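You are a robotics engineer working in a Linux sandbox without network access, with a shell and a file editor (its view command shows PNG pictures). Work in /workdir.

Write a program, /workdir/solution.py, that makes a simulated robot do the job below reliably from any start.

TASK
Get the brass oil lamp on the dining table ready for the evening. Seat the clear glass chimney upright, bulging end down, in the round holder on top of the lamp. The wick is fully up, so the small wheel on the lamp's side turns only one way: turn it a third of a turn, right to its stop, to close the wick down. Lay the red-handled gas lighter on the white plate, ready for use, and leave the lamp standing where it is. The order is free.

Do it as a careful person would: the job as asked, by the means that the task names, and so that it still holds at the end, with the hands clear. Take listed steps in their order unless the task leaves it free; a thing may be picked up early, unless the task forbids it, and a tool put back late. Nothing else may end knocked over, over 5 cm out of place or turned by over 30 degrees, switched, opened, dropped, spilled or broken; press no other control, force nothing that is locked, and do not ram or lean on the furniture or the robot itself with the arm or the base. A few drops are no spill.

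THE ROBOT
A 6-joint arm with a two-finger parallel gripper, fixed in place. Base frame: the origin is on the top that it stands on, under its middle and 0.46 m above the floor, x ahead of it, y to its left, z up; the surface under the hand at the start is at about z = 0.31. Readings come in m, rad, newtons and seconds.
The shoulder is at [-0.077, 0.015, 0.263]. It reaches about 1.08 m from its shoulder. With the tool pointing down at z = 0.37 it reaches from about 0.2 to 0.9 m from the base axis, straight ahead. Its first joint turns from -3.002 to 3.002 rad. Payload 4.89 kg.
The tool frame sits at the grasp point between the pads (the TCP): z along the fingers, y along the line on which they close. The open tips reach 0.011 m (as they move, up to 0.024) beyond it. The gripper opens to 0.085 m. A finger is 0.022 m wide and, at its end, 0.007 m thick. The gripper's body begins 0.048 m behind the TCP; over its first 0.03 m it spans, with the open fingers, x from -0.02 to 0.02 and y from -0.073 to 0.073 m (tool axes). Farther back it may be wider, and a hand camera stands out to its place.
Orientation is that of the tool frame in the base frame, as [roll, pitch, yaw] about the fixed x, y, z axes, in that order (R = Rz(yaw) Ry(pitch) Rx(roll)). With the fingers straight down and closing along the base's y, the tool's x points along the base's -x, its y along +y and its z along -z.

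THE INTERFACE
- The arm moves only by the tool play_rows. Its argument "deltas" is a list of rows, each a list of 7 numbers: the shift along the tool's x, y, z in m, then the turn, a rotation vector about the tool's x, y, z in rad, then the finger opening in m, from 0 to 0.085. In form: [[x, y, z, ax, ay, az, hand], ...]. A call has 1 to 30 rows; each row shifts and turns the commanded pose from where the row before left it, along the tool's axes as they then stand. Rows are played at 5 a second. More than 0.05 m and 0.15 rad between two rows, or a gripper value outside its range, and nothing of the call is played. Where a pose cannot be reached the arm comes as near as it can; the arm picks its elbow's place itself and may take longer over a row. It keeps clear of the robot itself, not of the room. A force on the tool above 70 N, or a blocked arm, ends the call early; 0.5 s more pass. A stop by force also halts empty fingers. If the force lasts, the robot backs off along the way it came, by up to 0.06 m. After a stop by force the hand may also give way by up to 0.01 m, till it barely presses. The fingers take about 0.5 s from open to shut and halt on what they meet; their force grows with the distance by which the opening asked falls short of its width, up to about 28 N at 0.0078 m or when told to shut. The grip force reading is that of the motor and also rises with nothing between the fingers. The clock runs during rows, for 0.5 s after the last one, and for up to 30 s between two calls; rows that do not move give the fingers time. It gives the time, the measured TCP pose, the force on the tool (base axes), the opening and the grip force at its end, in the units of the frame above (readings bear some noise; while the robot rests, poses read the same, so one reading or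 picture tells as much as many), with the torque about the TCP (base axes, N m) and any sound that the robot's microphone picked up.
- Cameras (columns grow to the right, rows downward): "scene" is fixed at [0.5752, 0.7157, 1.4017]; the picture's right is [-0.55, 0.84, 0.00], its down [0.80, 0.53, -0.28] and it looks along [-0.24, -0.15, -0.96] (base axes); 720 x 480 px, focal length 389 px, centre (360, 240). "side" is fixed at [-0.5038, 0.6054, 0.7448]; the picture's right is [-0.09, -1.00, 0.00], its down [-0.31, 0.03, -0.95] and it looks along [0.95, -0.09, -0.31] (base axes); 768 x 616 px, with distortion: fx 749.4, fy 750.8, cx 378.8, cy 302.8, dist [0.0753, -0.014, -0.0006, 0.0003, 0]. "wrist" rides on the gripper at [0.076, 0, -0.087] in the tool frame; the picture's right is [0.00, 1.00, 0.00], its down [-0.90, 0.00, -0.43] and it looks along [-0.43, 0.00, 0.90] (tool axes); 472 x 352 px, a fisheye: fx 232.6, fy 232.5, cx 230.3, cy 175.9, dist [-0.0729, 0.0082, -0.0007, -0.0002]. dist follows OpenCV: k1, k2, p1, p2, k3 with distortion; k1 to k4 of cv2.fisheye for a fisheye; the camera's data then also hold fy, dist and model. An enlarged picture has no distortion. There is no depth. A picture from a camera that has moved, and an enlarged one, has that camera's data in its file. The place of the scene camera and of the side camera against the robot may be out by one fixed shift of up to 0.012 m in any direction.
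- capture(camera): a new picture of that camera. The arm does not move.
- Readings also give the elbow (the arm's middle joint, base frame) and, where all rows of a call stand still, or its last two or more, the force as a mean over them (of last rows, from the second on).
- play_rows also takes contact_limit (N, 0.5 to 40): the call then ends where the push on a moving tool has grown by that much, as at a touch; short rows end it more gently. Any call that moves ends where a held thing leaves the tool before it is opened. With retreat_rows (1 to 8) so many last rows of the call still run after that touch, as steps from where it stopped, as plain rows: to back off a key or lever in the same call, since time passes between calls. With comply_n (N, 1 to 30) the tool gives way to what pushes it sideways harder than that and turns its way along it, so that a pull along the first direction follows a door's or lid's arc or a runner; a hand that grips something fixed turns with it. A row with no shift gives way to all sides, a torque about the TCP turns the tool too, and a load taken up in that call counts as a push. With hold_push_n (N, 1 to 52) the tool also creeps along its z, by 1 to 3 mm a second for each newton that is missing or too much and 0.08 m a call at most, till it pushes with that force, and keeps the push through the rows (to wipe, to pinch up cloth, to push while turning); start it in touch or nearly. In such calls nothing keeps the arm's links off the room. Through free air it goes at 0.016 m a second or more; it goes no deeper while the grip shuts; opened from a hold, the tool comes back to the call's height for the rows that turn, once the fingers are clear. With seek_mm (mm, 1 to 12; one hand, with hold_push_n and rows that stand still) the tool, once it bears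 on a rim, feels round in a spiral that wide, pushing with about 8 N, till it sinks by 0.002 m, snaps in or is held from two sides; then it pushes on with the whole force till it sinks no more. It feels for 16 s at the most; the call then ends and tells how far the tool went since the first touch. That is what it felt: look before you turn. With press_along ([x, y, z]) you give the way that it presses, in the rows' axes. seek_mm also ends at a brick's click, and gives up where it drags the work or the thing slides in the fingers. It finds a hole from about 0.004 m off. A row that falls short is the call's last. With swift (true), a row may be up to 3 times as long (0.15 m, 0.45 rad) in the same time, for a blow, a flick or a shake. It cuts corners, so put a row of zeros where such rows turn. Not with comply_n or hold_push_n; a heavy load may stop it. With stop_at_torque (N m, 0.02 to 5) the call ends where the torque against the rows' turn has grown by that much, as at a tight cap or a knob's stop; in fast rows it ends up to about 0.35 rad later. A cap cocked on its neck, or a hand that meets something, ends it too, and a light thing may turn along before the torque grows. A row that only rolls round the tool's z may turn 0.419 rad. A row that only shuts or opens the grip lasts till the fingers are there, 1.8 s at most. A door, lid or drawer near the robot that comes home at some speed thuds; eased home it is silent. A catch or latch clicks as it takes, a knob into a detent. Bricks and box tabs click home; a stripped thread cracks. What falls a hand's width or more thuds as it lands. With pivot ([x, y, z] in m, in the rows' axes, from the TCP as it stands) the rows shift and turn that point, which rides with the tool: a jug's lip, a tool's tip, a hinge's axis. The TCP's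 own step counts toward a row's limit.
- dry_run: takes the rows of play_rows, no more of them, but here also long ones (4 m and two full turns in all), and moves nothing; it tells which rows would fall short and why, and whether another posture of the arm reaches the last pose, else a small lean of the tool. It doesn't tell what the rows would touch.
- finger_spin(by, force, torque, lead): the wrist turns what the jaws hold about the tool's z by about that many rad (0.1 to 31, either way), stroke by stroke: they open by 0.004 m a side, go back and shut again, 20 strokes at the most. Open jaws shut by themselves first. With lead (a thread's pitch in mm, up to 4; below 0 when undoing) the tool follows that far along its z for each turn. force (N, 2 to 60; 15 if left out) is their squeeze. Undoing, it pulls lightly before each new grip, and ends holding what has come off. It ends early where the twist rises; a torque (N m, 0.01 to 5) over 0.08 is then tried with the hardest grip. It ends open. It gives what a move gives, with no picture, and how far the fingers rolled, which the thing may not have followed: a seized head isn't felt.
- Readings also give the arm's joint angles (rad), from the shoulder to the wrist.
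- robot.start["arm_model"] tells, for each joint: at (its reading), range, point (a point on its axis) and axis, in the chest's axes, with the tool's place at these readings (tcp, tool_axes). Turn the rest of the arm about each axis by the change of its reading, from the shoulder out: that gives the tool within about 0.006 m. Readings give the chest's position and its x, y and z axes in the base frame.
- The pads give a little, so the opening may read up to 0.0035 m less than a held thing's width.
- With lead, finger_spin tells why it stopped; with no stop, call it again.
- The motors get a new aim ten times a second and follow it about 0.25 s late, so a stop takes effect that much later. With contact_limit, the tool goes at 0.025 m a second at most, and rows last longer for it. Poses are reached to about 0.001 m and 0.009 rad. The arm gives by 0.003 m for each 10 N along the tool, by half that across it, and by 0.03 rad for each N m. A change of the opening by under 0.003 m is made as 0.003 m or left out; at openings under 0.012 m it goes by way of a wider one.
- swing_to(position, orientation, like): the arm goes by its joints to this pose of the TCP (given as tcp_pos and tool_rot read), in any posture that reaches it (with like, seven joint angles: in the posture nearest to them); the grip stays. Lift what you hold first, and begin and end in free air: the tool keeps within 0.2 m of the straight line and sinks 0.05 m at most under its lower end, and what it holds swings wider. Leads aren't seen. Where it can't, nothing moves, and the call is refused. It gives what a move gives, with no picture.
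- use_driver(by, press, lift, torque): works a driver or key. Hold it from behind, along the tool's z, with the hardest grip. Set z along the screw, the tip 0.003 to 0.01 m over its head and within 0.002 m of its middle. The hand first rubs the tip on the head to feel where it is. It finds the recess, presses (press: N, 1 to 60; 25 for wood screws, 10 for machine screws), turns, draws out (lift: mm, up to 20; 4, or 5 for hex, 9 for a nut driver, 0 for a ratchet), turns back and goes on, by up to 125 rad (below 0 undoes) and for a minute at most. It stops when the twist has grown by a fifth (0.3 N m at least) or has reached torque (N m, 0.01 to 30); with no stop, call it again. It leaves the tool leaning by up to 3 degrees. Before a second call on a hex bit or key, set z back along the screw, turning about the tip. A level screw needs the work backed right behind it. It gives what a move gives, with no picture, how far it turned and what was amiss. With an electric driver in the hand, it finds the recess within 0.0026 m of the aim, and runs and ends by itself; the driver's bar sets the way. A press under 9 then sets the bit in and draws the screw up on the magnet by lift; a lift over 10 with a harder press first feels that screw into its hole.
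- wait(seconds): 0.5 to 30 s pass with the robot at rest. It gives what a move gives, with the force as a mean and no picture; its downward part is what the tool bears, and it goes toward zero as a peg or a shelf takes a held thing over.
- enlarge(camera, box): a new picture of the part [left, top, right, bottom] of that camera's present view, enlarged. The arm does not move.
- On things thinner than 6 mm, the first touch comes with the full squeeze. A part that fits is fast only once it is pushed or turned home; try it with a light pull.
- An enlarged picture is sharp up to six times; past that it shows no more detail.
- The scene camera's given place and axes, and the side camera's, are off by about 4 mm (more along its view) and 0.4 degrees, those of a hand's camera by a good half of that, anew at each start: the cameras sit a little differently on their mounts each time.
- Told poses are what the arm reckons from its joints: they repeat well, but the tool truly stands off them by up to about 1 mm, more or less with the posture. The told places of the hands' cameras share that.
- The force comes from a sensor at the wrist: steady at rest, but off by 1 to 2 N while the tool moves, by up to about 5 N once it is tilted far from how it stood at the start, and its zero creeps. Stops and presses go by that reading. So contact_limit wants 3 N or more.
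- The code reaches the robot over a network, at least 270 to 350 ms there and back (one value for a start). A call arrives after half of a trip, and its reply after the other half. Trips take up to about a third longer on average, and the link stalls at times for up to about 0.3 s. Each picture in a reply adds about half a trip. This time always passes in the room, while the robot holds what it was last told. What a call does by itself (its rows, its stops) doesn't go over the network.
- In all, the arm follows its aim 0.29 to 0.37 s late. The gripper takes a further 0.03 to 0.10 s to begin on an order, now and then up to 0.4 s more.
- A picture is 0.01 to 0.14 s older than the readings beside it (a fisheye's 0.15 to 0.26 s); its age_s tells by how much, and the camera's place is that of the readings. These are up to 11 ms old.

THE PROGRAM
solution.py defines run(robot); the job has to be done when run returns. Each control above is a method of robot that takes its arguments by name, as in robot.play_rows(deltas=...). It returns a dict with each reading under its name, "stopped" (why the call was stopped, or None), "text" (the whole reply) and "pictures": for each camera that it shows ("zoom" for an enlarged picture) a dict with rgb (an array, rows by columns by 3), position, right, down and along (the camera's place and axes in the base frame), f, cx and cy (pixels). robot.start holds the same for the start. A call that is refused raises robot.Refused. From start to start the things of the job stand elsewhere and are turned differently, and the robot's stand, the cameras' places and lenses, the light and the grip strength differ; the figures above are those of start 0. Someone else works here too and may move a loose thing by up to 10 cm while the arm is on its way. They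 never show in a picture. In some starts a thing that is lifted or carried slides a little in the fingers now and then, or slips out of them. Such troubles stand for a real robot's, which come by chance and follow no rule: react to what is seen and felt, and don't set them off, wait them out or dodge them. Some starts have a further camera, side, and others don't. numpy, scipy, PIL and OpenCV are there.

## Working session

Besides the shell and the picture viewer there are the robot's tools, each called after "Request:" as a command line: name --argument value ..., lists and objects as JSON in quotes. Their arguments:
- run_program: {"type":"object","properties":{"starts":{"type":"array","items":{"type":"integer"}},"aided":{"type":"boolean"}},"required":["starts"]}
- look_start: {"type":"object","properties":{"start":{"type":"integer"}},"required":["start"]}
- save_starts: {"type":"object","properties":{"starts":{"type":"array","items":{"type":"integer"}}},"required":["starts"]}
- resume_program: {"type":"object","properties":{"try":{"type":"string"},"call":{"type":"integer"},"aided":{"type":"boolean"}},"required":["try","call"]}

Start 0 reads:
clock: 0.0
tcp_pos: [-0.0325, 0.3867, 0.6623]
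tool_rot: [3.141, 0.0, 3.142]
ft_force: [0.0, 0.0, 0.0]
torque: [0.0, 0.0, 0.0]
grip_width: 0.0852
finger_force: 0.1
joint angles: [1.463, -0.119, 0.0, 1.096, 0.976, 1.571, 1.463]
elbow: [0.0479, -0.049, 0.685]
chest position: [0.0001, -0.0001, 0.2628]
chest axes: [[1.0, -0.0002, 0.0], [0.0002, 1.0, 0.0], [0.0, 0.0, 1.0]]
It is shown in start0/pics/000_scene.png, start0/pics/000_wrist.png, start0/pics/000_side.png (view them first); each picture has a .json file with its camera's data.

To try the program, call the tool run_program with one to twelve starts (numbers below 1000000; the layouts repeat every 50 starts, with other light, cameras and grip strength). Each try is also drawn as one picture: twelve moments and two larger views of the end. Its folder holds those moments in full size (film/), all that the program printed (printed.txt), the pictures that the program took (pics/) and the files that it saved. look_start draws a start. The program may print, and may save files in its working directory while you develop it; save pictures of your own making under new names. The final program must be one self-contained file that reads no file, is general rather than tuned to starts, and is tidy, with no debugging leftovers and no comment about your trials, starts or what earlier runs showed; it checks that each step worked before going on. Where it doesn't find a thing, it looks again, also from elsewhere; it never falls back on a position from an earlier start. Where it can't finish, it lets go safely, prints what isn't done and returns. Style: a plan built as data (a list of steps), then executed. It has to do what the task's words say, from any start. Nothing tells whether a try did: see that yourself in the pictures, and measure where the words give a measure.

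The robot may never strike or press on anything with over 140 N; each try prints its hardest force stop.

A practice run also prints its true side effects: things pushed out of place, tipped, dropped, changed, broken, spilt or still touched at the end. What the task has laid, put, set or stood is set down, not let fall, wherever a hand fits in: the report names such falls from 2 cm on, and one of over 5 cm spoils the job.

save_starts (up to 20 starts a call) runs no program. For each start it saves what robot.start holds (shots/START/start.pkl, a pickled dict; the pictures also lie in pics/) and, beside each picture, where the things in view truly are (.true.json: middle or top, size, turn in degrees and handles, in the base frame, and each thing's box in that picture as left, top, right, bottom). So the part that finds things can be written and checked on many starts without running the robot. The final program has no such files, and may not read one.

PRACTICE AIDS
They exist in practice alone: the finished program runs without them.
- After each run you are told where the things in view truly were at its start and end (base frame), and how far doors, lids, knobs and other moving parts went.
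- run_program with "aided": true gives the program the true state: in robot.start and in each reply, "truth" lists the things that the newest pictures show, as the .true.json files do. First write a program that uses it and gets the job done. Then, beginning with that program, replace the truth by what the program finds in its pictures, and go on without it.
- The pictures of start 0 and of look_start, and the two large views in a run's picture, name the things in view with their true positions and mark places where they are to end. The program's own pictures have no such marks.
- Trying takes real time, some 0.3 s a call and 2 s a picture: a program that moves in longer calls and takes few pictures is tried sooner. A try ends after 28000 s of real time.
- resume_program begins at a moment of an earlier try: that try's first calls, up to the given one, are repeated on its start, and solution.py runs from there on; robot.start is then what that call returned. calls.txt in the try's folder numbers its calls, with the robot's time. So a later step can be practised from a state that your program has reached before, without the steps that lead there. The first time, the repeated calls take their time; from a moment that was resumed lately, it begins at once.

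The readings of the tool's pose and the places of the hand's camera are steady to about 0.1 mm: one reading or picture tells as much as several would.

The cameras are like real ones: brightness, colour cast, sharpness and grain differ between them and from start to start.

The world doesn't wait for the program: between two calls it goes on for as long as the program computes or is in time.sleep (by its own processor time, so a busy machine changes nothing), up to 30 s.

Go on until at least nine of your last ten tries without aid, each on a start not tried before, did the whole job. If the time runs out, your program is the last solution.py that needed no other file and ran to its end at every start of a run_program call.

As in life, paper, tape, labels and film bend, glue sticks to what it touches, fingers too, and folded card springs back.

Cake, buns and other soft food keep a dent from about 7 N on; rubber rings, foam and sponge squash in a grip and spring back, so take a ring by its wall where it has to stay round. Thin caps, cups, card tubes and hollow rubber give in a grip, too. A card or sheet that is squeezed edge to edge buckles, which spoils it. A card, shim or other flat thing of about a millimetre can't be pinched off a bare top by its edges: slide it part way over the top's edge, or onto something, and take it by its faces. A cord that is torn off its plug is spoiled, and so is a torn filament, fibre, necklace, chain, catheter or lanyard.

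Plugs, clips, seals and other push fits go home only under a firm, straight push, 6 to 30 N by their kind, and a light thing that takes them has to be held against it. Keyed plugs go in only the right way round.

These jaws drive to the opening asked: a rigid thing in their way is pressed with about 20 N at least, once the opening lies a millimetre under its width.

```bash
cd /workdir; ls -laR . | head -50; for f in start0/pics/*.json; do echo $f; cat $f; echo; done; nproc; python3 -c "import cv2, scipy, numpy, sys; print(cv2.__version__, scipy.__version__, numpy.__version__, sys.version)"
```

```text
.:
total 16
drwxr-xr-x  4 agent agent 4096 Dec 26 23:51 .
drwxr-xr-x 22 root  root  4096 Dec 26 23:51 ..
drwxr-xr-x  2 agent agent 4096 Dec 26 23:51 pics
drwxr-xr-x  3 agent agent 4096 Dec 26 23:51 start0

./pics:
total 8
drwxr-xr-x 2 agent agent 4096 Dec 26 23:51 .
drwxr-xr-x 4 agent agent 4096 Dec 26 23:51 ..

./start0:
total 12
drwxr-xr-x 3 agent agent 4096 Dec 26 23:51 .
drwxr-xr-x 4 agent agent 4096 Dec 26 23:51 ..
drwxr-xr-x 2 agent agent 4096 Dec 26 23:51 pics

./start0/pics:
total 1500
drwxr-xr-x 2 agent agent   4096 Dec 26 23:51 .
drwxr-xr-x 3 agent agent   4096 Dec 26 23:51 ..
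-rw-r--r-- 1 agent agent    198 Jan  1  1970 000_scene.json
-rw-r--r-- 1 agent agent 610825 Jan  1  1970 000_scene.png
-rw-r--r-- 1 agent agent    278 Jan  1  1970 000_side.json
-rw-r--r-- 1 agent agent 676998 Jan  1  1970 000_side.png
-rw-r--r-- 1 agent agent    274 Jan  1  1970 000_wrist.json
-rw-r--r-- 1 agent agent 220351 Jan  1  1970 000_wrist.png
start0/pics/000_scene.json
{"position": [0.5752, 0.7157, 1.4017], "right": [-0.5492, 0.8357, 0.0], "down": [0.8018, 0.5269, -0.2821], "along": [-0.2357, -0.1549, -0.9594], "f": 389.0, "cx": 360.0, "cy": 240.0, "age_s": 0.048}
start0/pics/000_side.json
{"position": [-0.5038, 0.6054, 0.7448], "right": [-0.0936, -0.9956, 0.0], "down": [-0.3055, 0.0287, -0.9518], "along": [0.9476, -0.0891, -0.3068], "f": 749.4, "cx": 378.8, "cy": 302.8, "fy": 750.8, "dist": [0.0753, -0.014, -0.0006, 0.0003, 0], "model": "radial", "age_s": 0.051}
start0/pics/000_wrist.json
{"position": [-0.1082, 0.3868, 0.7487], "right": [0.0013, 1.0, -0.0005], "down": [0.9024, -0.001, 0.4309], "along": [0.4309, -0.001, -0.9024], "f": 232.6, "cx": 230.3, "cy": 175.9, "fy": 232.5, "dist": [-0.0729, 0.0082, -0.0007, -0.0002], "model": "fisheye", "age_s": 0.191}
2
4.12.0 1.16.1 2.3.5 3.13.15 (main, Aug  5 2026, 12:25:43) [GCC 15.3.0]
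```

View /workdir/start0/pics/000_scene.png

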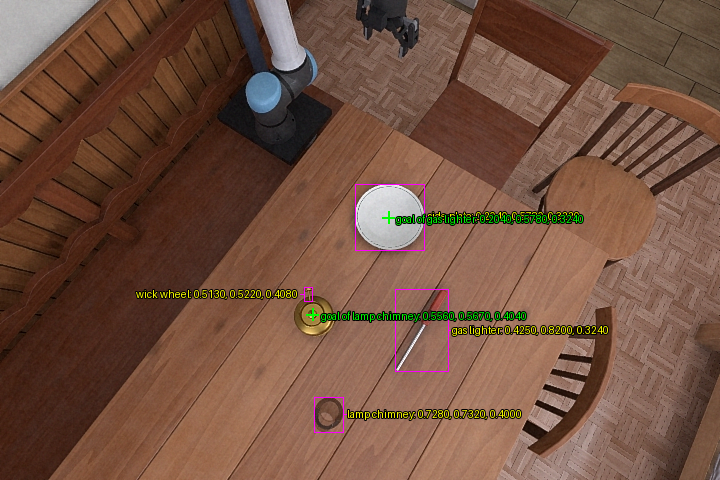

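View /workdir/start0/pics/000_wrist.png

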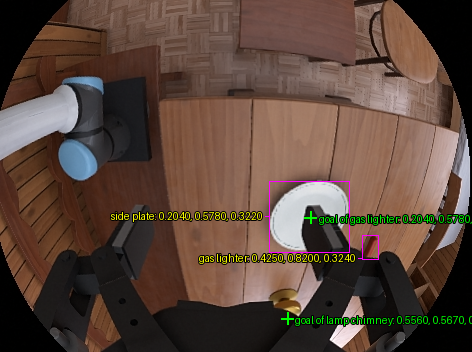

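View /workdir/start0/pics/000_side.png

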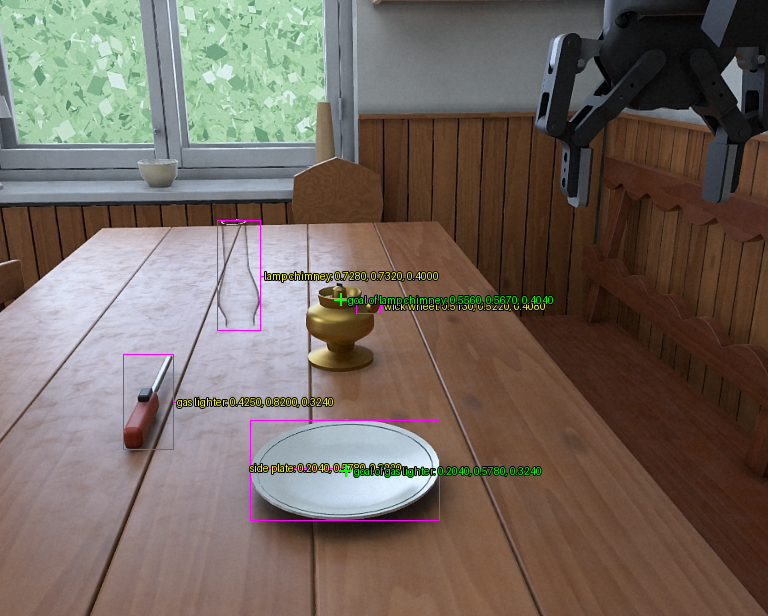

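Request:
save_starts --starts '[0,1,2,3,4,5,6,7,8,9,10,11,12,13,14,15,16,17,18,19]'

```text
shots/0: start.pkl, pics/000_scene.true.json, pics/000_wrist.true.json, pics/000_side.true.json
shots/1: start.pkl, pics/000_scene.true.json, pics/000_wrist.true.json, pics/000_side.true.json
shots/2: start.pkl, pics/000_scene.true.json, pics/000_wrist.true.json, pics/000_side.true.json
shots/3: start.pkl, pics/000_scene.true.json, pics/000_wrist.true.json, pics/000_side.true.json
shots/4: start.pkl, pics/000_scene.true.json, pics/000_wrist.true.json, pics/000_side.true.json
shots/5: start.pkl, pics/000_scene.true.json, pics/000_wrist.true.json, pics/000_side.true.json
shots/6: start.pkl, pics/000_scene.true.json, pics/000_wrist.true.json, pics/000_side.true.json
shots/7: start.pkl, pics/000_scene.true.json, pics/000_wrist.true.json, pics/000_side.true.json
shots/8: start.pkl, pics/000_scene.true.json, pics/000_wrist.true.json, pics/000_side.true.json
shots/9: start.pkl, pics/000_scene.true.json, pics/000_wrist.true.json, pics/000_side.true.json
shots/10: start.pkl, pics/000_scene.true.json, pics/000_wrist.true.json, pics/000_side.true.json
shots/11: start.pkl, pics/000_scene.true.json, pics/000_wrist.true.json, pics/000_side.true.json
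shots/12: start.pkl, pics/000_scene.true.json, pics/000_wrist.true.json, pics/000_side.true.json
shots/13: start.pkl, pics/000_scene.true.json, pics/000_wrist.true.json, pics/000_side.true.json
shots/14: start.pkl, pics/000_scene.true.json, pics/000_wrist.true.json, pics/000_side.true.json
shots/15: start.pkl, pics/000_scene.true.json, pics/000_wrist.true.json, pics/000_side.true.json
shots/16: start.pkl, pics/000_scene.true.json, pics/000_wrist.true.json, pics/000_side.true.json
shots/17: start.pkl, pics/000_scene.true.json, pics/000_wrist.true.json, pics/000_side.true.json
shots/18: start.pkl, pics/000_scene.true.json, pics/000_wrist.true.json, pics/000_side.true.json
shots/19: start.pkl, pics/000_scene.true.json, pics/000_wrist.true.json, pics/000_side.true.json
```

```bash
cd /workdir; ls shots/0 shots/0/pics; cat shots/0/pics/*.true.json; python3 -c "
import pickle
s=pickle.load(open('shots/0/start.pkl','rb'))
for k,v in s.items():
    if k=='pictures':
        for c,p in v.items(): print(c,{a:(b if a!='rgb' else b.shape) for a,b in p.items()})
    else: print(k,repr(v))
"
```

```text
shots/0:
pics
start.pkl

shots/0/pics:
000_scene.json
000_scene.png
000_scene.true.json
000_side.json
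000_side.png
000_side.true.json
000_wrist.json
000_wrist.png
000_wrist.true.json
{"time_s": 0.0, "things": [{"name": "lamp chimney", "centre": [0.728, 0.732, 0.4], "size": [0.072, 0.072, 0.18], "yaw": -122.0, "tilt": 0, "foot_top_z": [0.31, 0.49], "box": [314, 397, 343, 432]}, {"name": "oil lamp gallery", "top": [0.556, 0.567, 0.404], "size": [0.008, 0.008], "yaw": -134.0}, {"name": "wick wheel", "centre": [0.513, 0.522, 0.408], "handles": [[0.511, 0.521, 0.408]], "moves": "turns", "axis": [0.7, 0.72, 0.0], "pivot": [0.514, 0.524, 0.408], "now": 120.0, "shut_open": [0.0, 120.0], "box": [304, 287, 312, 301]}, {"name": "gas lighter", "centre": [0.425, 0.82, 0.324], "size": [0.25, 0.022, 0.028], "yaw": 0.0, "tilt": 0, "foot_top_z": [0.31, 0.338], "box": [395, 289, 448, 371]}, {"name": "side plate", "centre": [0.204, 0.578, 0.322], "size": [0.2, 0.2, 0.024], "yaw": -21.0, "tilt": 0, "foot_top_z": [0.31, 0.335], "box": [355, 184, 424, 250]}]}{"time_s": 0.0, "things": [{"name": "lamp chimney", "centre": [0.728, 0.732, 0.4], "size": [0.072, 0.072, 0.18], "yaw": -122.0, "tilt": 0, "foot_top_z": [0.31, 0.49], "box": [217, 220, 260, 330]}, {"name": "oil lamp gallery", "top": [0.556, 0.567, 0.404], "size": [0.008, 0.008], "yaw": -134.0}, {"name": "wick wheel", "centre": [0.513, 0.522, 0.408], "handles": [[0.511, 0.521, 0.408]], "moves": "turns", "axis": [0.7, 0.72, 0.0], "pivot": [0.514, 0.524, 0.408], "now": 120.0, "shut_open": [0.0, 120.0], "box": [356, 298, 380, 313]}, {"name": "gas lighter", "centre": [0.425, 0.82, 0.324], "size": [0.25, 0.022, 0.028], "yaw": 0.0, "tilt": 0, "foot_top_z": [0.31, 0.338], "box": [123, 354, 173, 449]}, {"name": "side plate", "centre": [0.204, 0.578, 0.322], "size": [0.2, 0.2, 0.024], "yaw": -21.0, "tilt": 0, "foot_top_z": [0.31, 0.335], "box": [250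, 420, 439, 520]}]}{"time_s": 0.0, "things": [{"name": "lamp chimney", "centre": [0.728, 0.732, 0.4], "size": [0.072, 0.072, 0.18], "yaw": -122.0, "tilt": 0, "foot_top_z": [0.31, 0.49]}, {"name": "oil lamp gallery", "top": [0.556, 0.567, 0.404], "size": [0.008, 0.008], "yaw": -134.0}, {"name": "wick wheel", "centre": [0.513, 0.522, 0.408], "handles": [[0.511, 0.521, 0.408]], "moves": "turns", "axis": [0.7, 0.72, 0.0], "pivot": [0.514, 0.524, 0.408], "now": 120.0, "shut_open": [0.0, 120.0]}, {"name": "gas lighter", "centre": [0.425, 0.82, 0.324], "size": [0.25, 0.022, 0.028], "yaw": 0.0, "tilt": 0, "foot_top_z": [0.31, 0.338], "box": [362, 235, 378, 259]}, {"name": "side plate", "centre": [0.204, 0.578, 0.322], "size": [0.2, 0.2, 0.024], "yaw": -21.0, "tilt": 0, "foot_top_z": [0.31, 0.335], "box": [269, 181, 349, 252]}]}stopped None
text 'clock: 0.0\ntcp_pos: [-0.0325, 0.3867, 0.6623]\ntool_rot: [3.141, 0.0, 3.142]\nft_force: [0.0, 0.0, 0.0]\ntorque: [0.0, 0.0, 0.0]\ngrip_width: 0.0852\nfinger_force: 0.1\njoint angles: [1.463, -0.119, 0.0, 1.096, 0.976, 1.571, 1.463]\nelbow: [0.0479, -0.049, 0.685]\nchest position: [0.0001, -0.0001, 0.2628]\nchest axes: [[1.0, -0.0002, 0.0], [0.0002, 1.0, 0.0], [0.0, 0.0, 1.0]]'
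clock 0.0
tcp_pos [-0.0325, 0.3867, 0.6623]
tool_rot [3.141, 0.0, 3.142]
ft_force [0.0, 0.0, 0.0]
torque [0.0, 0.0, 0.0]
grip_width 0.0852
finger_force 0.1
joint angles [1.463, -0.119, 0.0, 1.096, 0.976, 1.571, 1.463]
elbow [0.0479, -0.049, 0.685]
chest position [0.0001, -0.0001, 0.2628]
chest axes [[1.0, -0.0002, 0.0], [0.0002, 1.0, 0.0], [0.0, 0.0, 1.0]]
scene {'position': array([0.5752, 0.7157, 1.4017]), 'right': array([-0.5492,  0.8357,  0.    ]), 'down': array([ 0.8018,  0.5269, -0.2821]), 'along': array([-0.2357, -0.1549, -0.9594]), 'f': 389.0, 'cx': 360.0, 'cy': 240.0, 'age_s': 0.048, 'rgb': (480, 720, 3)}
wrist {'position': array([-0.1082,  0.3868,  0.7487]), 'right': array([ 1.3e-03,  1.0e+00, -5.0e-04]), 'down': array([ 0.9024, -0.001 ,  0.4309]), 'along': array([ 0.4309, -0.001 , -0.9024]), 'f': 232.6, 'cx': 230.3, 'cy': 175.9, 'fy': 232.5, 'dist': array([-0.0729,  0.0082, -0.0007, -0.0002]), 'model': 'fisheye', 'age_s': 0.191, 'rgb': (352, 472, 3)}
side {'position': array([-0.5038,  0.6054,  0.7448]), 'right': array([-0.0936, -0.9956,  0.    ]), 'down': array([-0.3055,  0.0287, -0.9518]), 'along': array([ 0.9476, -0.0891, -0.3068]), 'f': 749.4, 'cx': 378.8, 'cy': 302.8, 'fy': 750.8, 'dist': array([ 0.0753, -0.014 , -0.0006,  0.0003,  0.    ]), 'model': 'radial', 'age_s': 0.051, 'rgb': (616, 768, 3)}
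arm_model {'at': [1.46206, -0.11886, 0.0, 1.09537, 0.97634, 1.57045, 1.46224], 'range': [[-2.96706, 2.96706], [-1.65806, 1.95477], [0.0, 0.0], [0.03491, 2.86234], [-1.15192, 4.76475], [-2.96706, 2.96706], [-3.05433, 3.05433]], 'point': [[0.06, 0.0, 0.0], [-0.0772, 0.015, 0.0], [-0.0772, 0.015, 0.0], [0.0476, -0.0493, 0.422], [0.0828, 0.2736, 0.6415], [-0.0434, 0.2874, 0.6415], [-0.0326, 0.3867, 0.5415]], 'axis': [[0.0, 0.0, 1.0], [-0.9941, 0.1085, 0.0], [0.0, 0.0, 0.0], [-0.9941, 0.1085, 0.0], [0.9941, -0.1085, 0.0], [-0.1085, -0.9941, 0.0003], [-0.0004, -0.0003, -1.0]], 'slides': [False, False, False, False, False, False, False], 'tcp': [-0.0327, 0.3867, 0.3994], 'tool_axes': [[-1.0, 0.0001, 0.0004], [0.0001, 1.0, -0.0003], [-0.0004, -0.0003, -1.0]]}
```

Request:
save_starts --starts '[20,21,22,23,24,25,26,27,28,29]'

```text
shots/20: start.pkl, pics/000_scene.true.json, pics/000_wrist.true.json, pics/000_side.true.json
shots/21: start.pkl, pics/000_scene.true.json, pics/000_wrist.true.json, pics/000_side.true.json
shots/22: start.pkl, pics/000_scene.true.json, pics/000_wrist.true.json, pics/000_side.true.json
shots/23: start.pkl, pics/000_scene.true.json, pics/000_wrist.true.json, pics/000_side.true.json
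shots/24: start.pkl, pics/000_scene.true.json, pics/000_wrist.true.json, pics/000_side.true.json
shots/25: start.pkl, pics/000_scene.true.json, pics/000_wrist.true.json, pics/000_side.true.json
shots/26: start.pkl, pics/000_scene.true.json, pics/000_wrist.true.json, pics/000_side.true.json
shots/27: start.pkl, pics/000_scene.true.json, pics/000_wrist.true.json, pics/000_side.true.json
shots/28: start.pkl, pics/000_scene.true.json, pics/000_wrist.true.json, pics/000_side.true.json
shots/29: start.pkl, pics/000_scene.true.json, pics/000_wrist.true.json, pics/000_side.true.json
```

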